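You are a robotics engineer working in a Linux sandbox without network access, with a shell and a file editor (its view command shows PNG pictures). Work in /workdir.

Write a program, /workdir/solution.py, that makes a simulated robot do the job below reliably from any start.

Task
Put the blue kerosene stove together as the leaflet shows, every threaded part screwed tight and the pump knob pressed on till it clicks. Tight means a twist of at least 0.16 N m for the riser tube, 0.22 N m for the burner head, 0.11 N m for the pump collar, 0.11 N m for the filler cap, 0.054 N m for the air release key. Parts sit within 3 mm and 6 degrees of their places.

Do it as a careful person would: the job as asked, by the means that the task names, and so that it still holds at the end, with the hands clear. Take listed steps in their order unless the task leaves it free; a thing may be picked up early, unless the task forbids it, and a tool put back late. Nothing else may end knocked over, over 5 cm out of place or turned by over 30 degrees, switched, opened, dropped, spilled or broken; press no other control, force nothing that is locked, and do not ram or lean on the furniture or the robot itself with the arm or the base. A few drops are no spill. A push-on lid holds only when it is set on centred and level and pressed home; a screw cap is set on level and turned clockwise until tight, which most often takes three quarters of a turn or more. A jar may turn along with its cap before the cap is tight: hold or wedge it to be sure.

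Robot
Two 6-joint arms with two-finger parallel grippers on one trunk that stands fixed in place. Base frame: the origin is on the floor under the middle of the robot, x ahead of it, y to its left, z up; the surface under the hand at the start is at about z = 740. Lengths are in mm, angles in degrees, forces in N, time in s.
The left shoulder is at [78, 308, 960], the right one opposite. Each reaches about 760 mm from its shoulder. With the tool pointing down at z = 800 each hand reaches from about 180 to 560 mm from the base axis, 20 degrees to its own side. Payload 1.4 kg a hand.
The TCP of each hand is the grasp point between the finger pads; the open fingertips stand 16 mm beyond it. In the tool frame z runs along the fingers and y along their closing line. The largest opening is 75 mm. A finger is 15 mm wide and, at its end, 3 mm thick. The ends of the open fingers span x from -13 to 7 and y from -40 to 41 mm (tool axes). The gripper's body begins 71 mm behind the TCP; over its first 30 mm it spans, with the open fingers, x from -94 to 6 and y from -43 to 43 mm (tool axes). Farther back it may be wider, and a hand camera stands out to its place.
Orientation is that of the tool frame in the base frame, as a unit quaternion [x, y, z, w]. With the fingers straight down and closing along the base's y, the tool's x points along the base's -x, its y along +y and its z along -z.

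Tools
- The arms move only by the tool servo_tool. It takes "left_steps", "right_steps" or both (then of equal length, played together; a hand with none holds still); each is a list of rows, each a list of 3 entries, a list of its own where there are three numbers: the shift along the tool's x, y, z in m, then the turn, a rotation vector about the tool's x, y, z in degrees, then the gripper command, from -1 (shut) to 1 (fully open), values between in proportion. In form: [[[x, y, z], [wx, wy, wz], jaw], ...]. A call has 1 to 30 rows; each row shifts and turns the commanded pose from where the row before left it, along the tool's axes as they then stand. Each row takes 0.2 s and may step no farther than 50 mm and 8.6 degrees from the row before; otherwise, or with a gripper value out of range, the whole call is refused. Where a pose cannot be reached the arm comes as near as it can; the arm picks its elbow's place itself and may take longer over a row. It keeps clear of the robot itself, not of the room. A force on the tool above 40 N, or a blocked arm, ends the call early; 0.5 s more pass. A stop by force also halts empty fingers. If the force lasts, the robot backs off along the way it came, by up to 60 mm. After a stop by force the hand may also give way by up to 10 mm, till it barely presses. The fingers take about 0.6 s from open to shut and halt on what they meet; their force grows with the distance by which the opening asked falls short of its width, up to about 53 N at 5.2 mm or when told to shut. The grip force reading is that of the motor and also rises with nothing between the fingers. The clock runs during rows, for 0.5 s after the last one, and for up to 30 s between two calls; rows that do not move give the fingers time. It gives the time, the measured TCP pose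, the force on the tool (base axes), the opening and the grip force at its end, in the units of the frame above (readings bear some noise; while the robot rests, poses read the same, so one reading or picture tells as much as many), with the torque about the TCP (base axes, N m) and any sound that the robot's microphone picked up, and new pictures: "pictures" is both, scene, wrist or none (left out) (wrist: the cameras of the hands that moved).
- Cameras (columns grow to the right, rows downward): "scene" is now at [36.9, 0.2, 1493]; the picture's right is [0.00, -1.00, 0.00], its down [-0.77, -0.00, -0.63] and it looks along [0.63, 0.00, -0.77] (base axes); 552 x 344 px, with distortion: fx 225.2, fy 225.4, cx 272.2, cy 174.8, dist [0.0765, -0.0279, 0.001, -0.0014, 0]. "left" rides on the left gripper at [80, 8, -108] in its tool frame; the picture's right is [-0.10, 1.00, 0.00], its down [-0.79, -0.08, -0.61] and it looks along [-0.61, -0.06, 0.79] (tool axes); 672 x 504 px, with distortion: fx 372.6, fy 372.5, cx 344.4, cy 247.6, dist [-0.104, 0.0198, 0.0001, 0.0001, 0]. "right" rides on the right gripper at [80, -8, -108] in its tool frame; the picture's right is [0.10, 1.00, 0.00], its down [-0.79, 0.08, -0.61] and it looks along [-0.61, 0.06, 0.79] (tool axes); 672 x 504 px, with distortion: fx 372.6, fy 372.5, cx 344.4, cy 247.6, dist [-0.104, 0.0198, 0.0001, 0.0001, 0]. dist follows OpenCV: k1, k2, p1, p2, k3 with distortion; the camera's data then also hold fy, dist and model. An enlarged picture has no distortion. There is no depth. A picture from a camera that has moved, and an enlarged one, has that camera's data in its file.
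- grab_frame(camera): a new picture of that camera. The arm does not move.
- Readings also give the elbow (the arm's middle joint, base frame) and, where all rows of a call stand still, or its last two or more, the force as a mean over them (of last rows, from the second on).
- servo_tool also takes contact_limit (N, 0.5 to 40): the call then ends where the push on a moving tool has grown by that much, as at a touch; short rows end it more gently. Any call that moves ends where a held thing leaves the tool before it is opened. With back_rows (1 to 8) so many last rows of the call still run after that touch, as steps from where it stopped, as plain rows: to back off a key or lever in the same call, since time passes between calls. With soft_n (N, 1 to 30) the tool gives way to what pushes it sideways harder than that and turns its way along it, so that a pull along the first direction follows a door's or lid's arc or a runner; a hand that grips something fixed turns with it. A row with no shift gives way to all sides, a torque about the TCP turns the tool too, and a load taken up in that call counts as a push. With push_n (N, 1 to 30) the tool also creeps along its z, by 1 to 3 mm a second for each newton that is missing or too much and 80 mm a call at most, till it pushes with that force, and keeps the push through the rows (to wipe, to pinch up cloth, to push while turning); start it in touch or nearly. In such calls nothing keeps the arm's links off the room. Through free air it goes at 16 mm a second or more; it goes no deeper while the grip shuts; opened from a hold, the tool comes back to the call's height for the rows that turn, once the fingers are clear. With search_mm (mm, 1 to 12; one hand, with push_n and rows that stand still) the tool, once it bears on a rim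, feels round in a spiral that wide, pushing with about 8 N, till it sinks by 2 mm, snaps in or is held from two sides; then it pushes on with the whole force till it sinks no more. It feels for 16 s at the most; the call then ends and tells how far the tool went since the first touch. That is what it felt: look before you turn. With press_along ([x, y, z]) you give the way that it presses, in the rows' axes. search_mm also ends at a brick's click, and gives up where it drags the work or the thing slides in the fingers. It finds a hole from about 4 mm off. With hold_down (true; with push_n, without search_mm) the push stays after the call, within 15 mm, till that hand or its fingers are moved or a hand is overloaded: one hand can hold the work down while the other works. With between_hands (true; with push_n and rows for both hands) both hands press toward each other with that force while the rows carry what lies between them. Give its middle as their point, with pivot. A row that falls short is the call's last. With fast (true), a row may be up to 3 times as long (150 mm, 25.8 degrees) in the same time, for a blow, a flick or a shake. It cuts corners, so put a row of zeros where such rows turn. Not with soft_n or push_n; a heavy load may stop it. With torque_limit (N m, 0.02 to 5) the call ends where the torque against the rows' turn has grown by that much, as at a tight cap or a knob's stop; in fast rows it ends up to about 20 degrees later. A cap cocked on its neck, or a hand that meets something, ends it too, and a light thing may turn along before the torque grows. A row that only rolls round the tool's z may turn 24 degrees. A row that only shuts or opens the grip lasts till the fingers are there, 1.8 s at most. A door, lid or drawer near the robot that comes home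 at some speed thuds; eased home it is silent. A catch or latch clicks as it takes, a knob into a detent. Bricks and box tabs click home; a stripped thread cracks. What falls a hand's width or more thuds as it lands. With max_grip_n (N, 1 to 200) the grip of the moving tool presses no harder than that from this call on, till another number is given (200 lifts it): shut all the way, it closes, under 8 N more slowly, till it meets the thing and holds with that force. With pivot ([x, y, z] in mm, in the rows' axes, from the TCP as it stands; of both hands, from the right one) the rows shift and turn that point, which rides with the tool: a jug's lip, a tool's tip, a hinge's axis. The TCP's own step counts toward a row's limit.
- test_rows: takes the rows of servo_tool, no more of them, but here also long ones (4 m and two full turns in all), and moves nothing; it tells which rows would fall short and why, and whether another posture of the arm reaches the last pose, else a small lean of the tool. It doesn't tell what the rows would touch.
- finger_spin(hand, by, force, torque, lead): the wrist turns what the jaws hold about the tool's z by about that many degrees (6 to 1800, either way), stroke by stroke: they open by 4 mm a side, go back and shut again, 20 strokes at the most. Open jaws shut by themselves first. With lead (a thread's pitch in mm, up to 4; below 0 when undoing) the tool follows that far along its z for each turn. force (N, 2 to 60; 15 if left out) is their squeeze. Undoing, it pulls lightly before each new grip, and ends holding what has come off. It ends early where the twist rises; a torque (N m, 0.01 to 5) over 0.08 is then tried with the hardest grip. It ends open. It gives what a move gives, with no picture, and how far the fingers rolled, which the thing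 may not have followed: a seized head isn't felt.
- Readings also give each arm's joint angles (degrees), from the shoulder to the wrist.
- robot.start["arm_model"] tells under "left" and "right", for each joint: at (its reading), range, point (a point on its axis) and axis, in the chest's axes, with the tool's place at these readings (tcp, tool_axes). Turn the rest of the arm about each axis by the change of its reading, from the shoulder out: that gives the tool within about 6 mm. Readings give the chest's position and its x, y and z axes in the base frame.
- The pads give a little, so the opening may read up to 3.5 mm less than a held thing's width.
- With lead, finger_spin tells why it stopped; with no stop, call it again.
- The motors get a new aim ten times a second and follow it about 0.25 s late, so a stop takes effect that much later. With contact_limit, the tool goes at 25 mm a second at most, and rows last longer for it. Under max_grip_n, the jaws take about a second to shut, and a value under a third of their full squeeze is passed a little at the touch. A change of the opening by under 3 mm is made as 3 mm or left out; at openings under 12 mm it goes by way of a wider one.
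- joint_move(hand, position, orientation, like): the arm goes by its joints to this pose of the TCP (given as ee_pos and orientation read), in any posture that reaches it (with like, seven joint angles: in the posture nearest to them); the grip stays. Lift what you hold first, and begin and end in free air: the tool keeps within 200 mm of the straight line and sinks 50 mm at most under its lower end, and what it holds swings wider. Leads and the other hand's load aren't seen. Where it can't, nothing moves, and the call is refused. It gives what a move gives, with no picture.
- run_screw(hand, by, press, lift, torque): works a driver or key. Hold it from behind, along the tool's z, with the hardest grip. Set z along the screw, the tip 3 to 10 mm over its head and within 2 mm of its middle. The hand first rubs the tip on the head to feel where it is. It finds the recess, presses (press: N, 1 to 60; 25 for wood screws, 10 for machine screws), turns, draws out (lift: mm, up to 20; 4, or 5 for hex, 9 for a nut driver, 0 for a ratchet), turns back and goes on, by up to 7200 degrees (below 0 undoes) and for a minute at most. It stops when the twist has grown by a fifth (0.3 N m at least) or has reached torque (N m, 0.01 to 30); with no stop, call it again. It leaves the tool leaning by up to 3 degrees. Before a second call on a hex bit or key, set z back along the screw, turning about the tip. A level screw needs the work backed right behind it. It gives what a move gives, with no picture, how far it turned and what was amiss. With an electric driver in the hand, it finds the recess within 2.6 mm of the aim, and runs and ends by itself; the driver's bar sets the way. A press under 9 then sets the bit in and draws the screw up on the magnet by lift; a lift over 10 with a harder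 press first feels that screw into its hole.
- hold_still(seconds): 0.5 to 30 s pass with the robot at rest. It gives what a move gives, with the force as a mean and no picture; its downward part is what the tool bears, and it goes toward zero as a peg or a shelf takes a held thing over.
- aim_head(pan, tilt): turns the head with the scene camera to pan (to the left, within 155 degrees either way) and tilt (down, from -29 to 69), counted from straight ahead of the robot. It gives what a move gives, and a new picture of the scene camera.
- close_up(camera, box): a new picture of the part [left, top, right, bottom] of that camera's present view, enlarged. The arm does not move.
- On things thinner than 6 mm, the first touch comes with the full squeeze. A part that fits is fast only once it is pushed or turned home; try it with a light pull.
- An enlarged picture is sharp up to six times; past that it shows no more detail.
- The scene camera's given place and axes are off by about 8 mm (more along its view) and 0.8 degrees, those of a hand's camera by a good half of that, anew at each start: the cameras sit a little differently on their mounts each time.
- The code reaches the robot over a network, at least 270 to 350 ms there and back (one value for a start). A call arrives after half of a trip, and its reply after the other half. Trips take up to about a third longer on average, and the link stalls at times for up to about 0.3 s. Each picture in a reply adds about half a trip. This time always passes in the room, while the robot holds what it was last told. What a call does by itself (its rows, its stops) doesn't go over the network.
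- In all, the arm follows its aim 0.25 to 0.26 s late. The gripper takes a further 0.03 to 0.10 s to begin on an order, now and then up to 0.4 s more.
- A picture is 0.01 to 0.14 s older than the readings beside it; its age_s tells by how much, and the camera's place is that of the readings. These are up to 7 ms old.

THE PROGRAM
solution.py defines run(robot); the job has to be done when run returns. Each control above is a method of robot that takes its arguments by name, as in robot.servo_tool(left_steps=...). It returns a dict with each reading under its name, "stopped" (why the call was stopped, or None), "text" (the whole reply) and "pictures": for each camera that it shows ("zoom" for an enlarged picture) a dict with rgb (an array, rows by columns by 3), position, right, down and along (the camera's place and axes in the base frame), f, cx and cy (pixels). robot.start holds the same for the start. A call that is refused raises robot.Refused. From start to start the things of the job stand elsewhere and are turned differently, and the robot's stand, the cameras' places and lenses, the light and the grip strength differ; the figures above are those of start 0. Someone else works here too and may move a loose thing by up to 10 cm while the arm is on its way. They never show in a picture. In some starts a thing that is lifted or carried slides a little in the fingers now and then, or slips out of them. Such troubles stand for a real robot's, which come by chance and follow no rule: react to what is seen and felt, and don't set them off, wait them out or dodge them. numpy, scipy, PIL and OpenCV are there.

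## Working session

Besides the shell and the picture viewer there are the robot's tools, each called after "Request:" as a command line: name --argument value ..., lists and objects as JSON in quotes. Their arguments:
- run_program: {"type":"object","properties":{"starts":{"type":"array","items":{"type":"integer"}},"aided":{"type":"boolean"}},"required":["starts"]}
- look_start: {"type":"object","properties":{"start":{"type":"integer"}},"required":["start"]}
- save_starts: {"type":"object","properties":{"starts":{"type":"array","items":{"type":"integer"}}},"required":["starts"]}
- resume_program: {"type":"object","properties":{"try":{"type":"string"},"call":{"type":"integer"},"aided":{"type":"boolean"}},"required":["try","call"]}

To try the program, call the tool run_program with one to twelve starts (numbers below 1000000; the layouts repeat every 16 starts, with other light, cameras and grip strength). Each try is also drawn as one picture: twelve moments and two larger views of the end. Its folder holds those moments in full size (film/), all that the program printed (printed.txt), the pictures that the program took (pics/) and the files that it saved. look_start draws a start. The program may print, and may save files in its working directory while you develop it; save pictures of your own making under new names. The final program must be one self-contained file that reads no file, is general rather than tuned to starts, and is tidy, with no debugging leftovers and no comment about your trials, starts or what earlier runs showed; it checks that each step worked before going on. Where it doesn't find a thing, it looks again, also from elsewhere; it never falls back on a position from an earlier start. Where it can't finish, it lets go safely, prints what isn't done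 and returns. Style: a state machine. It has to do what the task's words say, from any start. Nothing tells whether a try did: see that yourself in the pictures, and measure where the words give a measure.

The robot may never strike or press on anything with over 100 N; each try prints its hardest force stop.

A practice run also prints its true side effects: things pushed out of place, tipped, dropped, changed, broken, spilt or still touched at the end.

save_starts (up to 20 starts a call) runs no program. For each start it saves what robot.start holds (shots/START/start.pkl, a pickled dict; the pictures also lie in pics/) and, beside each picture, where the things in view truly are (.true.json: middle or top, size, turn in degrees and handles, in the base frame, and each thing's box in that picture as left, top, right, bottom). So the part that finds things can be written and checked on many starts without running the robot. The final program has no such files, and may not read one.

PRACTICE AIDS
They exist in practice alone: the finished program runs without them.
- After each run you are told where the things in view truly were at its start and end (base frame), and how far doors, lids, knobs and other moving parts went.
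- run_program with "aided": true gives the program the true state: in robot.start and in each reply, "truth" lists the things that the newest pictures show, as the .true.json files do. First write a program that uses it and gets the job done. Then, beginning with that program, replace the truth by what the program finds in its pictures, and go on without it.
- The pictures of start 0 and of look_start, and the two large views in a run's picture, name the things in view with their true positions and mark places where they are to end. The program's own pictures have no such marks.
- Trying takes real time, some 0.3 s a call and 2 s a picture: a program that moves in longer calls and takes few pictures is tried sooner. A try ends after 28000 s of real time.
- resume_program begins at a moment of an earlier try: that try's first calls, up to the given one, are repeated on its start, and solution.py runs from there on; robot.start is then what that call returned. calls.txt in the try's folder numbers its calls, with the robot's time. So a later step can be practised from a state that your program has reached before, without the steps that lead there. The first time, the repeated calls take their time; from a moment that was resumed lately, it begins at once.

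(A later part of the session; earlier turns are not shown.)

```bash
cd /workdir && cat src/g_bench.py src/c_models.py
```

```text
from f_belief import *


# ---------------------------------------------------------------------------
# The things on the table
# ---------------------------------------------------------------------------

LOOSE_KINDS = (HEAD, CUP, RISER, FILLER_CAP, COLLAR, KEY, INNER_CAP, OUTER_CAP, KNOB, RING)
FIRM_KINDS = (RISER, CUP, HEAD, FILLER_CAP, COLLAR)
HEAD_AIMS = ((0, 56), (-25, 50), (25, 50), (0, 66), (0, 42))
TRUNK = np.array([(0, y, 1500, 148) for y in (-50, 0, 50)], float)
TILES = [vec(x, y, TABLE + 20) for y in (-290, 340) for x in (380, 650)]


class Trouble(Exception):
    """A step did not work out."""


def zoomed(robot, camera, lens, at, magnify):
    half = vec(lens.width, lens.height) / magnify / 2
    middle = np.clip(lens.project(at), half, vec(lens.width, lens.height) - half)
    box = [int(round(edge)) for edge in np.r_[middle - half, middle + half]]
    return View(robot.close_up(camera=camera, box=box)['pictures']['zoom'])


class Tank(Thing):
    """The tank's place (x, y, yaw) is among the unknowns of the belief."""

    def __init__(self, belief, frame):
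        self.kind, self.carrier, self.belief = TANK, None, belief
        self.loosen(15, 4, frame)

    def loosen(self, shift, turning, frame=None):
        frame = self.frame if frame is None else frame
        self.unknowns = self.belief.add([*frame[:2, 3], yaw_of(frame)], [shift, shift, turning])

    @property
    def frame(self):
        return standing(self.belief.values[self.unknowns])


def standing(place):
    return flat_pose((place[0], place[1], TABLE), place[2])


class Bench:
    """The things on the table, as far as they are known."""

    def __init__(self, robot):
        self.robot, self.belief = robot, Belief()
        self.tank = self.rack = None
        self.parts, self.legs = {}, []
        self.scene_error = np.zeros(3)

    @property
    def things(self):
        return [thing for thing in (self.tank, self.rack, *self.legs, *self.parts.values()) if thing]

    @property
    def loose(self):
        return [thing for kind, thing in self.parts.items() if kind in LOOSE_KINDS and thing.carrier is None]

    def posts(self, without=()):
        return np.vstack([TRUNK] + [thing.posts for thing in self.things if thing not in without])

    def bodies(self, without=()):
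        return [(thing.kind.shapes, thing.frame) for thing in self.things if thing not in without]

    def overview(self, aim):
        view = View(self.robot.aim_head(pan=aim[0], tilt=aim[1])['pictures']['scene'])
        view.frame = shifted(view.told, -self.scene_error)
        DEV.view(view, self)  # dev
        return view

    def tile(self, wide, middle, across=720):
        magnify = wide.width * norm(middle - wide.eye) / (wide.focal[0] * across)
        view = zoomed(self.robot, 'scene', wide, middle, min(magnify, 6))
        view.frame = shifted(view.told, -self.scene_error)
        DEV.view(view, self)  # dev
        return view

    def find_tank(self, wide):
        matches = Search(wide, []).candidates(TANK)
        if matches and matches[0][0] > 0.3:
            frame = matches[0][1]
            view = self.tile(wide, apply(frame, TANK.middle), 520)
            fit = fit_body([view], TANK.shapes, frame, [10, 10, 0.1, 0.01, 0.01, 4], 18, TABLE)
            return standing([*fit.frame[:2, 3], yaw_of(fit.frame)]) if fit.support > 0.45 else None

    def find_rack(self, views, near=None):
        """Look for the rack with what stands in it."""
        contents = [thing for thing in self.legs if thing.carrier is self.rack]
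        kind = loaded_rack([leg.local for leg in contents] if self.rack else RACK_LEGS)
        hidden = self.bodies([self.rack, *contents, self.parts.get(PLUNGER), *self.loose])
        matches = [match for view in views for match in Search(view, view.gripper + hidden).candidates(kind, near, 220)]
        quality, frame = max(matches, key=lambda match: match[0], default=(0, None))
        if quality > GOOD_MATCH and self.rack:
            self.rack.set(frame)
        elif quality > GOOD_MATCH:
            self.rack = Thing(RACK, frame)
            self.legs = [Thing(LEG, local, self.rack) for local in RACK_LEGS]
            self.parts[PLUNGER] = Thing(PLUNGER, RACK_PLUNGER, self.rack)
        return quality > GOOD_MATCH

    def survey(self, aim):
        """Look over the whole table with the head's camera; returns the kinds of loose parts that it shows."""
        wide = self.overview(aim)
        if not self.tank:
            frame = self.find_tank(wide)
            if frame is None:
                return []
            self.tank = Tank(self.belief, frame)
        views = [self.tile(wide, middle) for middle in TILES]
        self.find_rack(views, self.rack and self.rack.place)
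        searches = [Search(view, self.bodies(self.loose)) for view in views]
        offers = []
        for kind in LOOSE_KINDS:
            if kind not in self.parts or self.parts[kind].carrier is None:
                matches = [match for search in searches for match in search.candidates(kind)]
                offers.append((kind, distinct(matches)))
        chosen = share_out(offers, wide.eye)[1]
        for kind, frame in chosen.items():
            self.parts.setdefault(kind, Thing(kind, frame)).set(frame)
        return list(chosen)

    def realign(self, before):
        """Carry the head camera's findings along with the tank, which it had seen at before."""
        error = before[:3, 3] - self.tank.place
        self.scene_error += error
        for thing in (self.rack, *self.loose):
            thing.set(shifted(thing.frame, -error))

    def refresh(self, view, wanted=None):
        """Bring the places of the loose parts in a hand's view up to date; returns those that it shows."""
        search = Search(view, view.gripper + self.bodies(self.loose))
        offers = []
        for thing in self.loose:
            kind, shows = thing.kind, search.shows(thing) and norm(thing.place - view.eye) < 480
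            if shows or thing is wanted:
                matches = [search.closest(kind, thing.place, 22, yaw_of(thing.frame))] if shows else []
                if not shows or matches[0][0] < 0.75:
                    matches += [(quality - 0.05, frame) for quality, frame in search.candidates(kind, thing.place)]
                offers.append((kind, distinct(matches)))
        unseen = [(apply(thing.frame, thing.kind.middle), thing.kind.radius)
                  for thing in self.loose if thing.kind not in dict(offers)]
        chosen = share_out(offers, view.eye, unseen)[1]
        DEV.say('refresh', [(k.name[-6:], round(float(m[0][0]), 2) if m else 0, round(norm(chosen[k][:3, 3] - self.parts[k].place)) if k in chosen else None) for k, m in offers])  # dev
        for kind, frame in chosen.items():
            self.parts[kind].set(frame)
        return [self.parts[kind] for kind in chosen]

    def discover(self, view, kind):
        """Search a hand's view for a part whose place is not known."""
        known = [(apply(thing.frame, thing.kind.middle), thing.kind.radius) for thing in self.loose]
        matches = distinct(Search(view, view.gripper + self.bodies(self.loose)).candidates(kind))
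        for frame in share_out([(kind, matches)], view.eye, known)[1].values():
            self.parts[kind] = Thing(kind, frame)

    def forget(self, thing):
        self.parts = {kind: other for kind, other in self.parts.items() if other is not thing}
        self.legs = [leg for leg in self.legs if leg is not thing]

    def sight(self, thing, views, shift=4.0, turning=5.0):
        """Fit a thing that stands on the table in views from one place, and learn from it about the arm."""
        view, frozen, middle = views[0], views[0].frame, pose(thing.kind.middle)
        upright = (LEG,) if thing is self.rack else FIRM_KINDS
        contents = [part for part in self.things if part.carrier is thing and part.kind in upright]
        shapes = thing.kind.shapes + [shape.moved(part.local) for part in contents for shape in part.kind.shapes]
        unknowns = thing.unknowns if thing is self.tank else self.belief.add(
            [*thing.place[:2], yaw_of(thing.frame)], [50, 50, 20 if thing.kind.period else 0.01])

        def predict(values):
            return frozen @ inverse(view.place(values)) @ standing(values[unknowns]) @ middle
        index = np.r_[view.unknowns, unknowns]
        guess = predict(self.belief.values)
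        if thing is self.tank:
            doubt = self.belief.doubt(predict, index)
            reach = max(2.5 * math.sqrt(np.trace(doubt[:3, :3])), 5)
        else:
            doubt = self.belief.doubt(predict, view.unknowns)
            doubt += np.diag(vec(shift, shift, 0, 0, 0, turning * bool(thing.kind.period)) ** 2)
            reach = 1.5 * shift
        others = view.gripper + self.bodies([thing, *contents])
        fit = fit_body(views, shapes, guess @ inverse(middle), 4 * doubt, reach, TABLE, others, guess[:3, 3])
        if fit.support < 0.8 and thing in (self.tank, self.rack):
            bolder = fit_body(views, shapes, guess @ inverse(middle), 36 * doubt, 3 * reach, TABLE, others, guess[:3, 3])
            fit = bolder if bolder.support > fit.support + 0.1 else fit
        DEV.say('sight', thing.kind.name, round(reach, 1), twist_between(guess, fit.frame @ middle), round(fit.support, 2), fit.count)  # dev
        if fit.support > 0.5:
            self.belief.observe(predict, index, fit.frame @ middle, fit.information)
            if thing is not self.tank:
                thing.set(standing(self.belief.values[unknowns]))
            return fit

    def sight_tank(self, views):
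        """Fit the tank, searching the first view for it if it is not where it was."""
        fit = self.sight(self.tank, views)
        if not fit:
            matches = Search(views[0], views[0].gripper).candidates(TANK, self.tank.place, 300)
            if matches and matches[0][0] > 0.45:
                self.tank.loosen(10, 4, matches[0][1])
                fit = self.sight(self.tank, views)
        return fit
from b_vision import *


def finger_shapes(width):
    shapes = []
    for side in (1, -1):
        rings = [rectangle(x, sorted(side * (width / 2 + y) for y in across), z)
                 for z, x, across in ((15.5, (-7, 5.6), (0, 2.8)), (-2.7, (-21.6, 3.4), (0.1, 6.6)),
                                      (-45, (-58.8, 6.2), (2.5, 20.3)))]
        shapes += [Loft(rings[1], rings[0], GREY), Loft(rings[2], rings[1], GREY)]
    return shapes


def gripper_shapes(width):
    bases = [Loft(rectangle((-94, 7), sorted((side * (width / 2 + 2), side * (width / 2 + 28))), -62),
                  rectangle((-59, 7), sorted((side * (width / 2 + 2), side * (width / 2 + 21))), -45), GREY)
             for side in (1, -1)]
    return finger_shapes(width) + bases + [block((-94, 8), (-width / 2 - 30, width / 2 + 30), (-110, -58), GREY)]


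def hole(radius, at):
    return Lathe([(radius, 0), (radius, 0.02), (0, 0.02)], HOLE, at, rims=[1])


DRUM = vec(164.3, 0, 0)
NECK = vec(164.3, -30.2, 118.0)
BARREL = vec(164.3, 30.2, 122.0)
SOCKETS = [flat_pose(77.6 * toward(angle) + UP * 43.2, angle) for angle in (60, 180, 300)]


def tank_shapes():
    corner = math.degrees(math.acos((94 - 66.3) / DRUM[0]))
    outline = [94 * toward(a) for a in np.linspace(corner, 360 - corner, 50)]
    outline += [DRUM + 66.3 * toward(a) for a in np.linspace(-corner, corner, 34)]
    pipe = [3.95 * toward(a) for a in np.arange(22.5, 360, 45)]
    shapes = [prism(outline, 7, 9.4, BLUE, uprights=False),
              Lathe([(59.8, 9.4), (59.8, 103.4), (61.7, 103.4), (61.7, 104), (0, 104)], BLUE, DRUM, rims=[3]),
              Lathe([(13.6, 9.4), (13.6, 30.7), (2.8, 30.7), (2.8, 39), (0, 39)], BRASS, rims=[0, 1]),
              prism(pipe, 12.6, 105, BRASS, pose((0, 0, 20.6), turn([0, 90, 0]))),
              Lathe([(10.25, -14), (10.25, 0), (0, 0)], BRASS, NECK),
              hole(7.5, NECK),
              Lathe([(11.05, -18), (11.05, 0), (0, 0)], BRASS, BARREL),
              hole(7.6, BARREL)]
    for socket in SOCKETS:
        shapes += [block((-8.37, 8.37), (-7.39, 7.39), (-33.8, 0), BLUE, socket),
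                   block((-4.84, 4.84), (-3.84, 3.84), (0, 0.02), HOLE, socket)]
    return shapes


def hexagon(across, z):
    return [across / math.sqrt(3) * toward(angle) + UP * z for angle in range(30, 390, 60)]


def holds(point, width, yaws=range(0, 360, 15)):
    return [(flat_pose(point, yaw), width) for yaw in yaws]


class Kind:
    """A sort of part; period is the turn after which it looks the same.

    Its holds (frame, width) are places where the fingers can close on it, along the frame's y.
    Its posts (x, y, z, radius) are upright cylinders that stand for it in checks of clearance.
    """

    def __init__(self, name, shapes, radius, height, holds=(), period=0, posts=None, middle=None):
        self.name, self.shapes, self.radius, self.height = name, shapes, radius, height
        self.holds, self.period = holds, period
        self.posts = np.array(posts or [(0, 0, 0, radius), (0, 0, height, radius)], float)
        self.material = shapes[0].material
        self.middle = UP * height / 2 if middle is None else vec(*middle)
        self.reach = max(norm(shape.middle - self.middle) + shape.reach for shape in shapes)


RISER = Kind('riser tube', [
    Lathe([(13.15, 0), (13.15, 5.8), (9, 10), (9, 18.8)], BRASS, rims=[0, 1]),
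    Loft(hexagon(25.4, 18.8), hexagon(25.4, 37), BRASS), Loft(hexagon(25.4, 37), hexagon(20.8, 39.1), BRASS, False),
    Lathe([(10, 39.1), (10, 45), (3.85, 45), (3.85, 56.2), (3, 57), (0, 57)], BRASS, rims=[1, 2, 4])],
    14.7, 57, holds(26 * UP, 25.4, range(30, 390, 60)), 60, [(0, 0, 0, 14), (0, 0, 45, 14), (0, 0, 57, 4)])
CUP = Kind('priming cup', [
    Lathe([(4.4, 0), (20, 0), (25, 7.3), (25, 12.8), (23, 12.8), (20.7, 2.6), (4.4, 2.6), (4.4, 0)], BRASS,
          rims=range(7))], 25, 13, holds(10.5 * UP, 50))
HEAD = Kind('burner head', [
    Lathe([(12, 0), (12, 20), (24.1, 24.6), (25.1, 33.6), (25.1, 40.4), (21.4, 40.4), (21.4, 33.8), (6, 33.8),
           (6, 44.9), (4.5, 45.9), (0, 45.9)], BRASS, rims=[2, 3, 4, 5, 7, 9])], 25.1, 46, holds(35 * UP, 50.2),
    posts=[(0, 0, 0, 25), (0, 0, 40.3, 25), (0, 0, 46, 6)])
INNER_CAP = Kind('inner burner cap', [
    Lathe([(10.8, 15.6), (9.3, 18), (0, 18)], STEEL, rims=[0]), Lathe([(10.8, 0), (10.8, 15.6)], MIRROR, rims=[0])],
    10.7, 18, holds(14 * UP, 21.4))
OUTER_CAP = Kind('outer burner cap', [
    Lathe([(20.5, 1.3), (20.7, 25.4), (20.1, 26.8), (0, 26.8)], BLACK, rims=[0, 2])], 20.7, 28, holds(19 * UP, 41.4))
LEG = Kind('leg', [
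    block((-4.9, 4.9), (-3.8, 3.8), (0, 154.5), BLACK), block((-31.6, -4.9), (-3.8, 3.8), (135, 144), BLACK)],
    6, 154.5, holds(135 * UP, 7.6, (0, 180)) + holds((-13.35, 0, 139.5), 36.5, (90, 270)), 360,
    [(0, 0, z, 6) for z in range(0, 150, 14)] + [(0, 0, 154.5, 6)] + [(x, 0, 144, 5.5) for x in (-10, -19, -28)])
RING = Kind('pot ring', [Lathe([(42.5, 0), (70, 0), (70, 4), (42.5, 4), (42.5, 0)], BLACK)]
            + [block((44, 68), (-3.5, 3.5), (4, 20), BLACK, flat_pose((0, 0, 0), angle)) for angle in range(0, 360, 90)],
            70, 20, [hold for a in range(0, 360, 90) for hold in holds(56 * toward(a) + 14 * UP, 24, (a - 90, a + 90))],
            90, [(*56 * toward(a)[:2], 4 if a % 90 else 20, 14) for a in range(0, 360, 10)])
FILLER_CAP = Kind('filler cap', [
    Lathe([(16.5, 0), (16.5, 16.8), (3, 16.8), (3, 23.3), (2, 24), (0, 24)], BRASS, rims=[0, 1, 4])],
    16.5, 24, holds(11.5 * UP, 33), posts=[(0, 0, 0, 16.5), (0, 0, 17, 16.5), (0, 0, 24, 3)])
KEY = Kind('air release key', [
    Lathe([(7.4, 0), (7.4, 9.5), (0, 9.5)], BRASS), block((-11.6, 11.6), (-2.1, 2.1), (10.3, 22), BRASS)],
    12, 22, holds(22 * UP, 4.2, (0, 180)), 180)
PLUNGER = Kind('pump plunger', [
    Lathe([(2.5, 14.7), (2.5, 100), (0, 100)], MIRROR, rims=[1]),
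    Lathe([(7.65, 0.5), (7.65, 14.7), (0, 14.7)], DARK_WOOD)], 7.65, 100, holds(86 * UP, 5.4),
    posts=[(0, 0, 0, 7.65), (0, 0, 14.7, 7.65)] + [(0, 0, z, 3) for z in range(20, 101, 10)])
COLLAR = Kind('pump collar', [
    Lathe([(16, 0), (16, 14.5), (15.6, 15), (0, 15)], BRASS, rims=[0, 1]), hole(3.65, (0, 0, 15))],
    16, 15, holds(11.5 * UP, 32))
KNOB = Kind('pump knob', [
    Lathe([(5.1, 0), (12.9, 7.7), (12.9, 20), (11.3, 22), (0, 22)], RED, rims=[0, 1, 2, 3])],
    12.9, 22, holds(14 * UP, 25.8))
RACK = Kind('rack', [
    block((-100, 100), (-29.7, 54.5), (0, 8.1), DARK_WOOD), block((-100, 100), (-15.8, 16), (8.1, 37.3), DARK_WOOD),
    hole(7.75, (75, 0, 37.3))], 110, 37.3, period=360,
    posts=[(x, 0, 37.3, 20) for x in range(-88, 89, 22)] + [(x, y, 8.1, 26) for x in range(-80, 81, 32) for y in (-8, 33)])
RACK_LEGS = [flat_pose((x, 0, 9), -90) for x in (25, -25, -75)]
RACK_PLUNGER = pose((75, 0, 10))
TANK = Kind('tank', tank_shapes(), 165, 122, period=360, middle=(70, 0, 40), posts=[
    (0, 0, 9.4, 94), (82, 0, 9.4, 80), (*DRUM[:2], 9.4, 66.3), (*DRUM[:2], 104, 61.7), (*NECK, 10.3), (*BARREL, 11),
    (0, 0, 30.7, 13.6), (0, 0, 39, 4)] + [(*socket[:3, 3], 10) for socket in SOCKETS]
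    + [(x, 0, 24.6, 6) for x in range(20, 105, 10)])


def loaded_rack(legs):
    shapes = RACK.shapes + [shape.moved(frame) for frame in legs for shape in LEG.shapes]
    return Kind('rack', shapes, 110, 100 if legs else 37, period=360)


class Thing:
    """A part and where it is thought to be: on the table, or at local in what carries it."""

    def __init__(self, kind, local, carrier=None):
        self.kind, self.local, self.carrier = kind, local, carrier

    @property
    def frame(self):
        return self.local if self.carrier is None else self.carrier.frame @ self.local

    @property
    def place(self):
        return self.frame[:3, 3]

    @property
    def posts(self):
        frame = self.frame
        posts = np.c_[apply(frame, self.kind.posts[:, :3]), self.kind.posts[:, 3]]
        posts[:, 2] += posts[:, 3] * math.sin(math.radians(lean_of(frame)))
        return posts

    def set(self, frame, carrier=None):
        self.local, self.carrier = frame if carrier is None else inverse(carrier.frame) @ frame, carrier


@lru_cache(maxsize=None)
def hull_points(width):
    """Points on the outside of the gripper and its camera, about 10 mm apart where they may come near things."""
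    points = []
    for z in np.r_[15.5, 8, np.arange(-2.7, -57, -9)]:
        back = np.interp(-z, [-15.5, 2.7, 45, 57], [-7, -21.6, -58.8, -75])
        outer = np.interp(-z, [-15.5, 2.7, 45, 57], [2.8, 6.6, 20.3, 26])
        for x in np.linspace(back, 5.6, int((5.6 - back) / 10) + 2):
            points += [(x, side * (width / 2 + y), z) for side in (1, -1) for y in (0, outer)]
    across = max(width / 2 + 29, 46)
    points += [(x, y, -60) for x in np.linspace(-94, 7, 8) for y in np.linspace(-across, across, 9)]
    points += [(x, y, z) for x in (-94, -44, 7) for y in (-44, 0, 44) for z in (-85, -110, -140, -175)]
    points += [(x, y, z) for x in (40, 62, 80, 98) for y in (-24, 0, 24) for z in (-90, -125)]
    return np.array(points)


def gap_between(points, posts):
    """The least distance from points (x, y, z, radius) to posts; below zero where they overlap."""
    if not len(posts):
        return 1e3
    side = np.hypot(points[:, None, 0] - posts[:, 0], points[:, None, 1] - posts[:, 1]) - posts[:, 3] - points[:, 3:]
    over = points[:, None, 2] - posts[:, 2]
    return float((np.hypot(np.maximum(side, 0), np.maximum(over, 0)) + np.minimum(np.maximum(side, over), 0)).min())
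```

```bash
cd /workdir && cat src/b_vision.py src/c_search.py
```

```text
from a_geom import *


# ---------------------------------------------------------------------------
# Pictures, solid models, and fitting the edges of a model to a picture
# ---------------------------------------------------------------------------

NOTHING, WOOD, BLUE, BRASS, STEEL, MIRROR, BLACK, RED, GREY, HOLE, DARK_WOOD = range(11)
# By material, how its tone (log red/green, log green/blue, log brightness) differs from the table's.
TONES = np.array([(np.nan, np.nan, np.nan), (0, 0, 0), (-0.8, -0.75, -0.1), (0, 0.5, 0), (-0.22, -0.25, 0.3),
                  (np.nan, np.nan, np.nan), (-0.18, -0.22, -0.9), (0.9, -0.15, -0.1), (-0.22, -0.26, -0.6),
                  (np.nan, np.nan, -1.8), (0.07, -0.09, -0.5)])
TONE_WEIGHTS = vec(1, 1, 0.05)


def tones_of(colours):
    red, green, blue = np.moveaxis(np.log(colours + 4), -1, 0)
    return np.stack([red - green, green - blue, (red + green + blue) / 3], -1)


def ramp(values, low, high):
    return np.clip((values - low) / (high - low), 0, 1)


def sample(image, pixels):
    grid = np.asarray(pixels, np.float32).reshape(len(pixels), -1, 2)
    found = cv2.remap(image, grid, None, cv2.INTER_LINEAR, borderMode=cv2.BORDER_REPLICATE)
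    return found.reshape(np.shape(pixels)[:-1] + image.shape[2:])


class View:
    """A picture with its lens; frame is the camera's pose (x right, y down, z along)."""

    def __init__(self, picture):
        self.rgb = picture['rgb']
        self.height, self.width = self.rgb.shape[:2]
        self.focal = vec(picture['f'], picture.get('fy', picture['f']))
        self.centre = vec(picture['cx'] - 0.5, picture['cy'] - 0.5)
        self.lens = np.array(picture.get('dist', np.zeros(5)), float)
        axes = np.c_[picture['right'], picture['down'], picture['along']]
        self.told = pose(picture['position'], Rotation.from_matrix(axes).as_matrix())
        self.frame = self.told
        self.gripper = []
        self.smooth = cv2.GaussianBlur(self.rgb.astype(np.float32), (0, 0), 0.8)

    @property
    def eye(self):
        return self.frame[:3, 3]

    def project(self, points):
        local = (np.asarray(points, float) - self.eye) @ self.frame[:3, :3]
        depth = np.maximum(local[..., 2], 1.0)
        x, y = local[..., 0] / depth, local[..., 1] / depth
        k1, k2, p1, p2, _ = self.lens
        r2 = np.minimum(x * x + y * y, 2.6)
        gain = 1 + k1 * r2 + k2 * r2 * r2
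        bent = np.stack([x * gain + 2 * p1 * x * y + p2 * (r2 + 2 * x * x),
                         y * gain + 2 * p2 * x * y + p1 * (r2 + 2 * y * y)], -1)
        return bent * self.focal + self.centre

    def rays(self, pixels):
        flat = ((np.asarray(pixels, float) - self.centre) / self.focal).reshape(-1, 1, 2)
        if self.lens.any():
            flat = cv2.undistortPoints(flat, np.eye(3), self.lens)
        flat = flat.reshape(-1, 2)
        return unit(np.c_[flat, np.ones(len(flat))]) @ self.frame[:3, :3].T

    def on_level(self, pixels, height):
        rays = self.rays(pixels)
        return self.eye + rays * ((height - self.eye[2]) / np.minimum(rays[:, 2], -1e-3))[:, None]

    def holds(self, pixels, border=0):
        return ((pixels >= border) & (pixels <= vec(self.width, self.height) - 1 - border)).all(-1)

    @cached_property
    def likeness(self):
        """By material, how much each pixel looks like it."""
        tones = tones_of(self.smooth)
        table = tones[::3, ::3][(abs(tones[::3, ::3, :2] - (0.3, 0.35)) < (0.18, 0.2)).all(-1)]
        tones -= np.median(table, 0) if len(table) > 200 else vec(0.23, 0.28, 4.5)
        redder, yellower, brighter = np.moveaxis(tones, -1, 0)
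        brass, blue = ramp(yellower + 0.2 * np.maximum(brighter, 0), 0.15, 0.3), ramp(-redder - yellower, 0.8, 1.05)
        red = ramp(redder, 0.35, 0.6) * (1 - brass)
        plain = ramp(-redder - yellower, 0.1, 0.22) * (1 - blue)
        return {WOOD: ramp(-np.hypot(redder, yellower), -0.13, -0.06), BRASS: brass, BLUE: blue, RED: red,
                BLACK: plain * ramp(-brighter, -0.1, 0.3), STEEL: plain * ramp(brighter, -0.5, -0.1),
                DARK_WOOD: ramp(redder - yellower, 0.03, 0.08) * (1 - red) * ramp(-brighter, -0.3, 0),
                HOLE: ramp(-brighter, 0.1, 0.6)}


def spread(length, step):
    count = max(int(length / step), 1)
    return (np.arange(count) + 0.5) / count


class Lathe:
    """A turned shape about an upright axis. The profile (r, z) runs from the bottom outward, up and inward."""

    def __init__(self, profile, material, at=(0, 0, 0), rims=None):
        self.profile, self.material, self.at = np.array(profile, float), material, vec(*at)
        self.rims = range(len(profile)) if rims is None else rims
        low, high = self.profile[:, 1].min(), self.profile[:, 1].max()
        self.middle = self.at + UP * (low + high) / 2
        self.reach = math.hypot(self.profile[:, 0].max(), (high - low) / 2)

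    def moved(self, frame):
        return Lathe(self.profile, self.material, apply(frame, self.at), self.rims)

    def edges(self, eye, step):
        """Points and directions of the rims and of the outline seen from eye."""
        eye = eye - self.at
        points, tangents = [np.zeros((0, 3))], [np.zeros((0, 3))]
        for r, z in self.profile[list(self.rims)]:
            if r > 0:
                angle = 2 * np.pi * spread(max(2 * np.pi * r, 16 * step), step)
                points.append(np.c_[r * np.cos(angle), r * np.sin(angle), np.full(len(angle), z)])
                tangents.append(np.c_[-np.sin(angle), np.cos(angle), 0 * angle])
        for (r0, z0), (r1, z1) in zip(self.profile, self.profile[1:]):
            if z1 - z0 < 1.5:
                continue
            cosine = (r0 + (r1 - r0) * (eye[2] - z0) / (z1 - z0)) / max(math.hypot(*eye[:2]), 1e-6)
            for side in (-1, 1) if abs(cosine) < 1 else ():
                outward = toward(heading(eye) + side * math.degrees(math.acos(cosine)))
                start, run = outward * r0 + UP * z0, outward * (r1 - r0) + UP * (z1 - z0)
                along = spread(norm(run), step)
                points.append(start + along[:, None] * run)
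                tangents.append(np.tile(unit(run), (len(along), 1)))
        return np.concatenate(points) + self.at, np.concatenate(tangents)

    def depth(self, eye, rays):
        eye = eye - self.at
        square, mixed, start = (rays[:, :2] ** 2).sum(1), rays[:, :2] @ eye[:2], eye[:2] @ eye[:2]
        nearest = np.full(len(rays), np.inf)
        for (r0, z0), (r1, z1) in zip(self.profile, self.profile[1:]):
            if abs(z1 - z0) < 1e-6:
                t = (z0 - eye[2]) / rays[:, 2]
                r2 = start + 2 * mixed * t + square * t * t
                trials = [(t, (r2 >= min(r0, r1) ** 2) & (r2 <= max(r0, r1) ** 2))]
            else:
                slope = (r1 - r0) / (z1 - z0)
                base, growth = r0 + slope * (eye[2] - z0), slope * rays[:, 2]
                a, b = square - growth ** 2, mixed - base * growth
                root = np.sqrt(b * b - a * (start - base ** 2))
                trials = [(t, abs(eye[2] + t * rays[:, 2] - (z0 + z1) / 2) <= abs(z1 - z0) / 2)
                          for t in ((-b - root) / a, (-b + root) / a)]
            for t, hit in trials:
                nearest = np.where(hit & (t > 0) & (t < nearest), t, nearest)
        return nearest


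class Loft:
    """A convex shape with flat faces between two rings of corners, anticlockwise seen from the top."""

    def __init__(self, bottom, top, material, uprights=True):
        self.bottom, self.top = np.array(bottom, float), np.array(top, float)
        self.material, self.uprights = material, uprights
        sides = unit(np.cross(np.roll(self.top, -1, 0) - self.top, self.top - self.bottom))
        axis = unit(np.cross(self.top, np.roll(self.top, -1, 0)).sum(0))
        self.normals = np.vstack([sides, axis, -axis])
        self.offsets = np.r_[(sides * self.top).sum(1), self.top[0] @ axis, -self.bottom[0] @ axis]
        corners = np.vstack([self.bottom, self.top])
        self.middle = corners.mean(0)
        self.reach = np.linalg.norm(corners - self.middle, axis=1).max()

    def moved(self, frame):
        return Loft(apply(frame, self.bottom), apply(frame, self.top), self.material, self.uprights)

    def edges(self, eye, step):
        lines = [(ring[i - 1], ring[i]) for ring in (self.bottom, self.top) for i in range(len(ring))]
        lines += list(zip(self.bottom, self.top)) if self.uprights else []
        points, tangents = [], []
        for start, end in lines:
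            along = spread(norm(end - start), step)
            points.append(start + along[:, None] * (end - start))
            tangents.append(np.tile(unit(end - start), (len(along), 1)))
        return np.concatenate(points), np.concatenate(tangents)

    def depth(self, eye, rays):
        closing = rays @ self.normals.T
        t = (self.offsets - self.normals @ eye) / closing
        enter, leave = np.where(closing < 0, t, 0).max(1), np.where(closing >= 0, t, np.inf).min(1)
        return np.where(enter < leave, enter, np.inf)


def rectangle(x, y, z):
    return [(x[0], y[0], z), (x[1], y[0], z), (x[1], y[1], z), (x[0], y[1], z)]


def prism(outline, low, high, material, frame=np.eye(4), uprights=True):
    rings = (apply(frame, [(x, y, z) for x, y, *_ in outline]) for z in (low, high))
    return Loft(*rings, material, uprights)


def block(x, y, z, material, frame=np.eye(4)):
    return prism(rectangle(x, y, 0), z[0], z[1], material, frame)


def cast(scene, eye, rays, table):
    """Depth and material of what the rays meet first; scene is a list of (shapes, frame)."""
    with np.errstate(all='ignore'):
        depth = np.where(rays[:, 2] < 0, (table - eye[2]) / rays[:, 2], np.inf)
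        material = np.where(np.isfinite(depth), WOOD, NOTHING)
        for shapes, frame in scene:
            local_eye, local_rays = apply(inverse(frame), eye), rays @ frame[:3, :3]
            for shape in shapes:
                gap = shape.middle - local_eye
                near = np.flatnonzero(gap @ gap - (local_rays @ gap) ** 2 <= shape.reach ** 2)
                if len(near):
                    found = shape.depth(local_eye, local_rays[near])
                    closer = found < depth[near]
                    depth[near[closer]], material[near[closer]] = found[closer], shape.material
    return depth, material


class Edges:
    """The visible edge points of a body in one view, with how strongly the picture shows an edge beside each."""

    def __init__(self, view, shapes, frame, others, table, span, spacing=5.0):
        self.view = view
        eye = apply(inverse(frame), view.eye)
        parts = [s.edges(eye, max(spacing * norm(s.middle - eye) / view.focal[0], 0.3)) for s in shapes]
        local, tangents = (np.concatenate(column) for column in zip(*parts))
        points, tangents = apply(frame, local), tangents @ frame[:3, :3].T
        pixels = view.project(points)
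        index = np.flatnonzero(view.holds(pixels, 3) & ((points - view.eye) @ view.frame[:3, 2] > 20))
        scene = [(shapes, frame)] + others
        sight = points[index] - view.eye
        depth, _ = cast(scene, view.eye, unit(sight), table - 0.5)
        self.index = index = index[depth > np.linalg.norm(sight, axis=1) - 0.5]
        self.local, self.pixels = local[index], pixels[index]
        along = unit(view.project(points[index] + 0.2 * tangents[index]) - self.pixels)
        self.normals = np.c_[-along[:, 1], along[:, 0]]
        self.offsets = np.arange(-span, span + 0.01, 0.5 if span <= 8 else 1.0)
        self.strength = np.zeros((len(index), len(self.offsets)))
        self.outline = np.zeros(len(index), bool)
        if len(index):
            before, after = (cast(scene, view.eye, view.rays(self.pixels + side * self.normals), table)[1]
                             for side in (-1.5, 1.5))
            self.measure(along, before, after)

    def measure(self, along, before, after):
        line = self.pixels[:, None] + self.offsets[:, None] * self.normals[:, None]
        colours = sum(sample(self.view.smooth, line + shift * along[:, None]) for shift in (-1.5, 0, 1.5)) / 3
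        step = self.offsets[1] - self.offsets[0]
        light = np.linalg.norm(colours, axis=2).mean(1, keepdims=True) + 25
        change = np.linalg.norm(np.gradient(colours, step, axis=1), axis=2) / light
        expected = np.nan_to_num(TONES[after] - TONES[before])
        contrast = expected ** 2 @ TONE_WEIGHTS
        self.outline = contrast > 0.02
        share = (np.gradient(tones_of(colours), step, axis=1) * (expected * TONE_WEIGHTS)[:, None]).sum(2)
        share = np.maximum(share, 0) / np.maximum(contrast, 0.02)[:, None]
        directed = np.maximum(np.cbrt(change * share ** 2) * 0.7, 0.35 * change)
        self.strength = np.where(self.outline[:, None], directed, 0.5 * change)
        self.strength *= self.view.holds(line, 1)

    def shift(self, frame):
        """How far the points of the body at frame have moved across their edges, in pixels."""
        return ((self.view.project(apply(frame, self.local)) - self.pixels) * self.normals).sum(1)

    def targets(self, shift, blur):
        """Where each edge lies in the picture, looking about blur pixels around shift, and the trust in it."""
        window = np.exp(-0.5 * ((self.offsets - shift[:, None]) / blur) ** 2)
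        peak = (self.strength * window).argmax(1)
        near = np.exp(-0.5 * ((self.offsets - self.offsets[peak, None]) / 1.5) ** 2) * self.strength ** 3 + 1e-15
        target = (near * self.offsets).sum(1) / near.sum(1)
        height = self.strength[np.arange(len(peak)), peak]
        return target, height ** 2 / (height ** 2 + 0.04 ** 2) * np.exp(-0.5 * ((target - shift) / blur) ** 2)


class Fit:
    """Result of fitting a body: its frame, how well each freedom is known, and the share of its outline seen."""

    def __init__(self, frame, centre, information, support, count):
        self.frame, self.centre, self.information = frame, centre, information
        self.support, self.count = support, count


def fit_body(views, shapes, frame, doubt, reach, table, others=(), centre=None):
    """Move a body till its edges lie on those in the views.

    doubt holds the spread of the six freedoms about the first guess, reach is how far off it may be (mm).
    """
    first = frame
    centre = frame[:3, 3] if centre is None else centre
    prior = np.diag(1 / np.maximum(np.array(doubt, float), 1e-3) ** 2) if np.ndim(doubt) == 1 else np.linalg.inv(doubt)
    scales = [view.focal[0] / norm(centre - view.eye) for view in views]
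    steps = [nudged(np.eye(4), 0.01 * axis, centre) for axis in np.eye(6)]
    while True:
        last = reach * max(scales) < 5
        blurs = [max(reach * scale * 0.6, 2.0) for scale in scales]
        sets = [Edges(view, shapes, frame, list(others), table, min(2.2 * blur + 1, 70), 5 if last else 7)
                for view, blur in zip(views, blurs)]
        for narrowing in (1.0, 0.85, 0.7, 0.6, 0.6):
            information, pull, seen, count = np.zeros((6, 6)), np.zeros(6), 0.0, 0
            for edges, blur in zip(sets, blurs):
                if not len(edges.pixels):
                    continue
                shift = edges.shift(frame)
                target, trust = edges.targets(shift, blur * narrowing)
                slopes = np.array([edges.shift(step @ frame) - shift for step in steps]).T / 0.01
                weight = trust * np.where(edges.outline, 1.0, 0.4) / (blur * narrowing) ** 2
                information += slopes.T @ (slopes * weight[:, None])
                pull += slopes.T @ (weight * (target - shift))
                seen, count = seen + (trust[edges.outline] > 0.25).sum(), count + edges.outline.sum()
            gone = twist_between(pose(centre), frame @ inverse(first) @ pose(centre))
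            frame = nudged(frame, np.linalg.solve(information + prior, pull - prior @ gone), centre)
        if last:
            return Fit(frame, centre, information, seen / max(count, 1), count)
        reach *= 0.4
from c_models import *


# ---------------------------------------------------------------------------
# Searching a picture for parts that stand on the table
# ---------------------------------------------------------------------------

TABLE = 740.0
GOOD_MATCH = 0.6


def pixel_grid(middle, count, step):
    line = np.arange(-count, count + 1) * step
    return np.stack(np.meshgrid(line + middle[0], line + middle[1]), -1)


class Search:
    """Looks for the shapes of parts among the colours of a view, leaving out what the bodies in hidden cover."""

    def __init__(self, view, hidden):
        self.view = view
        pixels = np.stack(np.meshgrid(np.arange(2, view.width, 4), np.arange(2, view.height, 4)), -1)
        material = cast(hidden, view.eye, view.rays(pixels), TABLE)[1].reshape(pixels.shape[:2])
        clear = cv2.erode((material == WOOD).astype(np.float32), np.ones((3, 3)))
        self.clear = cv2.resize(clear, (view.width, view.height))
        self.clear[[0, -1]] = self.clear[:, [0, -1]] = 0

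    def spots(self, kind):
        """Places on the table where a patch of the kind's colour shows, and how wide each patch is."""
        mask = (self.view.likeness[kind.material] * self.clear > 0.5).astype(np.uint8)
        _, _, boxes, middles = cv2.connectedComponentsWithStats(cv2.morphologyEx(mask, cv2.MORPH_CLOSE, np.ones((3, 3))))
        for box, point in zip(boxes[1:], self.view.on_level(middles[1:], TABLE + kind.middle[2]) if mask.any() else ()):
            scale = norm(point - self.view.eye) / self.view.focal[0]
            if box[4] * scale ** 2 > 0.3 * kind.radius ** 2 and max(box[2:4]) * scale < 6 * kind.reach + 120:
                yield point - UP * kind.middle[2], max(box[2:4]) * scale

    def shows(self, thing):
        """Whether the thing would be in plain sight where it is thought to be."""
        middle, radius = apply(thing.frame, thing.kind.middle), thing.kind.radius
        points = middle + [0.7 * radius * toward(angle) for angle in range(0, 360, 45)]
        steep = unit(self.view.eye - middle)[2] > 0.55 and (middle - self.view.eye) @ self.view.frame[:3, 2] > 40
        return steep and sample(self.clear, self.view.project(points)).mean() > 0.8

    def match(self, kind, frame, span):
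        """How well the kind matches at best within span of frame, and where."""
        view, middle = self.view, apply(frame, kind.middle)
        centre, scale = view.project(middle), view.focal[0] / ((middle - view.eye) @ view.frame[:3, 2])
        step = kind.reach * scale / 22
        inner, outer = pixel_grid(centre, 28, step), pixel_grid(centre, 29 + int(span * scale / step), step)
        drawn = cast([(kind.shapes, frame)], view.eye, view.rays(inner), TABLE - 0.5)[1].reshape(inner.shape[:2])
        body = (drawn > WOOD).astype(np.float32)
        margin = 3 if step > 0.8 else 5
        ring = cv2.dilate(body, np.ones((margin + 4,) * 2)) - cv2.dilate(body, np.ones((margin,) * 2))
        clear = sample(self.clear, outer)

        def total(mask, material=None):
            image = clear if material is None else sample(view.likeness[material], outer) * clear
            return cv2.matchTemplate(image, mask.astype(np.float32), cv2.TM_CCORR)
        shown = {material: total(drawn == material) for material in set(np.unique(drawn)) & set(view.likeness) - {WOOD}}
        weights = {material: (np.maximum(area, 0) + 1) ** -0.5 for material, area in shown.items()}
        filled = sum(total(drawn == material, material) * weights[material] for material in shown)
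        filled = filled / (sum(shown[material] * weights[material] for material in shown) + 0.1)
        around = total(ring) + 1
        spilt = (0.6 * total(ring, kind.material) + 0.4 * (around - total(ring, WOOD))) / around
        share = total(body) / (body.sum() + 1)
        quality = (filled - spilt) * (0.85 + 0.15 * share) * (share > 0.45)
        best = np.array(np.unravel_index(quality.argmax(), quality.shape))
        found = view.on_level(centre + (best[::-1] - (len(quality) - 1) / 2) * step, middle[2])[0]
        return quality.max(), shifted(frame, found - middle)

    def closest(self, kind, place, span, yaw=None):
        """The best match about a place, near that yaw or at any."""
        yaws = np.arange(0, max(kind.period, 1), 15) if yaw is None else [yaw]
        trials = [flat_pose(place, yaw) @ pose(-kind.middle * (1, 1, 0)) for yaw in yaws]
        quality, frame = max((self.match(kind, trial, span) for trial in trials), key=lambda pair: pair[0])
        for spread in (6, 3) if kind.period else (0,):
            trials = [frame @ flat_pose((0, 0, 0), yaw) for yaw in {-spread, 0, spread}]
            quality, frame = max((self.match(kind, trial, 0.2 * kind.reach) for trial in trials), key=lambda pair: pair[0])
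        return quality, frame

    def candidates(self, kind, near=None, within=150.0):
        """Matches of the kind, the best first."""
        found = []
        for place, width in self.spots(kind):
            if (near is None or norm((place - near)[:2]) < within + width / 2) and 150 < place[0] < 950:
                found.append(self.closest(kind, place, max(width / 2 - kind.radius, 0) + 0.5 * kind.reach))
        return sorted(found, key=lambda pair: -pair[0])


def distinct(matches):
    """The best few matches, each at a place of its own."""
    kept = []
    for quality, frame in sorted(matches, key=lambda match: -match[0]):
        if all(norm(frame[:3, 3] - other[:3, 3]) > 18 for _, other in kept):
            kept.append((quality, frame))
    return kept[:3]


def share_out(offers, eye, taken=()):
    """The best choice of at most one match (quality, frame) per kind such that no two claim the same patch."""
    if not offers:
        return 0.0, {}
    (kind, matches), rest = offers[0], offers[1:]
    best = share_out(rest, eye, taken)
    for quality, frame in matches:
        middle = apply(frame, kind.middle)
        apart = [norm(np.cross(middle - other, unit(middle - eye))) > 0.6 * (kind.radius + radius)
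                 for other, radius in taken]
        if quality > GOOD_MATCH and all(apart):
            worth, chosen = share_out(rest, eye, (*taken, (middle, kind.radius)))
            if worth + quality - 0.3 > best[0]:
                best = worth + quality - 0.3, {**chosen, kind: frame}
    return best
```

```bash
cd /workdir && cat xp2.py; cat yawt.py; cat ed.py; cat lg.sh; cat devtap.py; cat build.py
```

```text
import traceback, devlog, os
PLAN={ # start: (groups, wreck kinds)
 320:('B',''),324:('BF',''),330:('B','riser'),
 322:('LF',''),328:('LF','key'),323:('LP',''),
 327:('FP','filler'),329:('FP','key'),321:('FP','key'),
 331:('P','collar'),325:('FP',''),333:('LP',''),
 0:('BL','riser'),4:('F','key'),3:('F','key')}
SUB=dict(B=SEATS[:5],L=SEATS[5:9],F=SEATS[9:11],P=SEATS[11:])
def wreck(f):
    hand=f.hand
    if not f.seat.threaded or not any(w in f.name for w in PLAN[DEV.start][1].split()): return
    if f.seat.kind is KEY:
        t=DEV.truth(KEY.name,NECK[:2]); hand.let_go(40)
        at=wrap(yaw_of(f.goal)-yaw_of(f.bench.tank.frame)-t[4]-f.sweep[0]-80,180)+f.sweep[0]+80 if t!='-' else 0
        hand.follow([hand.joints_for(f.tool(f.offset[2],a)) for a in np.linspace(f.angle,at,10)[1:]],fast=True)
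    hand.shut(max_grip_n=200); r0=hand.joints[5]; T=.1
    for n in range(14):
        o=hand.order.copy(); o[5]=hand.joints[5]+hand.sag[5]+hand.friction[5]+T/.1745+.3
        hand.send(hand.rows([o,o])); tw=(hand.order-hand.joints-hand.sag-hand.friction)[5]*.1745
        DEV.say(f' WRECK {tw:.2f} rolled {hand.joints[5]-r0:.1f} w {hand.width}',DEV.truth(f.name,f.seat.local[:2,3])[2:],DEV.truth('tank')[2:3])
        if tw>1.2 or 'crack' in hand.sounds: break
        T=max(tw,0)*1.25+.1
def verdict(f,v):
    t=DEV.truth(f.name,f.seat.local[:2,3])
    ok=t!='-' and norm(t[1]-f.seat.local[:2,3])<2.5 and t[2]<f.seat.local[2,3]+f.seat.entry-1.2
    DEV.say(' VERDICT',f.name,bool(v),'truly',bool(ok))
def run(robot):
    global MOST_SETBACKS,SEARCH_PATTERN
    devlog.Log.limit=850 if 'mock' not in os.getcwd() else 2400; robot=DEV.begin(robot); job=Job(robot)
    DEV.hooks.update(wreck=wreck,verdict=verdict,press_on=lambda f,v:DEV.start in (327,331))
    MOST_SETBACKS=2; SEARCH_PATTERN=SEARCH_PATTERN[:7]; groups=[SUB[g] for g in PLAN[DEV.start][0]]
    job.seats=[s for g in groups for s in g]
    for _ in range(4):
        try:
            try: job.run()
            except Exception: DEV.say(traceback.format_exc())
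            job.finish()
        except devlog.Cut: DEV.say('CUT'); break
        except Exception: DEV.say(traceback.format_exc())
        if not job.seats or job.stage not in (job.fetch,job.check): break
        bad=next(g for g in groups if job.seat in g); DEV.say('SKIP',job.seat.kind.name)
        job.seats=[s for s in job.seats if s not in bad]; job.setbacks=0; job.stage=job.fetch
from dv2 import *
import time
def score(view,shapes,frame,others):
    e=Edges(view,shapes,frame,others,TABLE,3,3)
    return e.targets(np.zeros(len(e.pixels)),2.0)[1].mean() if len(e.pixels) else 0
import re
for d in sorted(glob.glob('/workdir/runs/0[12][178]_start*')):
    d=d.split('/')[-1]
    try: L=open(f'/workdir/runs/{d}/dev.txt').read()
    except: continue
    want={int(m[1]):KINDS[m[2]] for m in re.finditer(r' p(\d+) sight (pot ring|air release key) ',L)}
    if not want: continue
    try: V=noted(d,set(want))
    except Exception as e: print(d,e); continue
    for n,v in V.items():
        k=want[n]; th=[t for t in v.things if t.kind is k]
        T=[t for t in v.state['truth'] if t['name']==k.name] if v.state else []
        if not th or not T: continue
        others=v.gripper+[(t.kind.shapes,t.frame) for t in v.things if t.kind is not k]
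        s=Search(v,v.gripper); q,fr=s.closest(k,th[0].place,40)
        f=fit_body([v],k.shapes,fr,[5,5,2,1,1,5],6,TABLE,others)
        t0=time.time(); ys=np.arange(0,k.period,k.period/30); sc=np.array([score(v,k.shapes,f.frame@flat_pose((0,0,0),y),others) for y in ys])
        b=ys[sc.argmax()]; err=lambda y:round(wrap(y-T[0]['yaw'],k.period))
        far=abs(np.array([wrap(y-b,k.period) for y in ys]))>k.period/8
        print(d[:3],d[-3:],n,k.name[:3],'prior',err(yaw_of(th[0].frame)),'search',err(yaw_of(fr)),'fit',err(yaw_of(f.frame)),round(f.support,2),'scan',err(yaw_of(f.frame)+b),round(sc.max(),2),round(sc[far].max(),2),round(time.time()-t0,1))
import re,sys
def sub(f,a,b,n=1):
    p='/workdir/src/'+f; s=open(p).read()
    assert s.count(a)>=1,(f,a[:60])
    assert n==0 or s.count(a)==n,(f,a[:60],s.count(a))
    open(p,'w').write(s.replace(a,b))
def cut(f,start,end,new=''):
    "replace from start up to (not including) end"
    p='/workdir/src/'+f; s=open(p).read(); i=s.index(start); j=s.index(end,i+1) if end else len(s)
    open(p,'w').write(s[:i]+new+s[j:])
#!/bin/bash
# lg.sh RUN_startN [exclude-regex]
cut -c1-220 /workdir/runs/$1/dev.txt | grep -v "${2:-refresh\|sight \|drag\|in hand\|place_at\|turn }" | sed 's/ c[0-9]* / /; s/((T /(T/;  s/ hand out of reach, approached as far as the arm can//; s/REPLY servo_tool//; s/ \.00/ 0/g; s/-\.00/0/g; s/\.0 / /g'
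"development taps; every use in src ends with '# dev'"
import os, numpy as np
np.set_printoptions(precision=1,suppress=True,linewidth=200)
def fmt(a):
    if isinstance(a,np.ndarray): return '['+' '.join(fmt(x) for x in a)+']'
    if isinstance(a,(float,np.floating)): return (f'{a:.2f}' if abs(a)<1 else f'{a:.1f}').replace('0.','.',1 if abs(a)<1 else 0)
    if isinstance(a,(list,tuple)): return '('+' '.join(fmt(x) for x in a)+')'
    return str(a)
class Dev:
    robot=None; f=None; start=0
    def begin(s,robot):
        from devlog import Log
        s.robot=Log(robot); s.robot.say=s.say; s.f=open('dev.txt','w'); s.start=int(os.getcwd().split('start')[-1].split('_')[0]); return s.robot
    def say(s,*a):
        if s.f: s.f.write(f"{s.robot.last.get('time_s',0):.0f}s c{s.robot.calls} p{s.robot._n} "+' '.join(fmt(x) for x in a)+'\n'); s.f.flush()
        else: print(*(fmt(x) for x in a))
    hooks={}
    def hook(s,name,*a):
        if name in s.hooks: s.hooks[name](*a)
    def option(s,name,f,v): return s.hooks[name](f,v) if name in s.hooks else v
    def view(s,v,bench,hand=None):
        if s.robot: s.robot.note('view',frame=v.frame,tool=hand and v.tool,width=hand and hand.width,side=hand and hand.side,things=[(t.kind.name,t.frame) for t in bench.things])
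    def truth(s,name,near=None):
        "true (x, y, foot z, top z, yaw, tilt) in the true tank's frame"
        T={}
        for t in s.robot.last.get('truth',()): T.setdefault(t['name'],[]).append(t)
        s.tank=T.get('stove tank',[getattr(s,'tank',None)])[0]
        L=T.get({'leg':'stove leg','tank':'stove tank'}.get(name,name))
        if not L or not s.tank: return '-'
        a=np.radians(s.tank['yaw']); R=np.array([[np.cos(a),np.sin(a)],[-np.sin(a),np.cos(a)]])
        if name=='tank': return 'T',np.array(s.tank['centre'][:2])-68.3*R[0],s.tank['yaw'],s.tank['tilt']
        L=[('T',R@(np.array(t['centre'][:2])-s.tank['centre'][:2])+[68.3,0],t['foot_top_z'][0]-740,t['foot_top_z'][1]-740,(t['yaw']-s.tank['yaw']+180)%360-180,t['tilt']) for t in L]
        return L if near is None else min(L,key=lambda t:np.linalg.norm(t[1]-near))
DEV=Dev()
"python3 build.py [final] : src/*.py -> solution.py"
import sys,glob,re
final='final' in sys.argv
out=[] if final else ["import sys; sys.path.insert(0,'/workdir')\n"]
for f in sorted(glob.glob('/workdir/src/*.py')):
    L=[l for l in open(f) if not re.match(r'from [a-z]_\w+ import \*',l) and not(final and l.rstrip().endswith('# dev'))]
    out.append(''.join(L).strip('\n')+'\n\n\n')
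if len(sys.argv)>1 and not final: out.append(open(sys.argv[1]).read())
s=re.sub(r'\n{4,}','\n\n\n',''.join(out)).rstrip()+'\n'
s=re.sub(r'\n\n\n(    def |    @)',r'\n\n\1',s)
open('/workdir/solution.py','w').write(s); compile(s,'solution.py','exec'); print(s.count('\n'),'lines')
```

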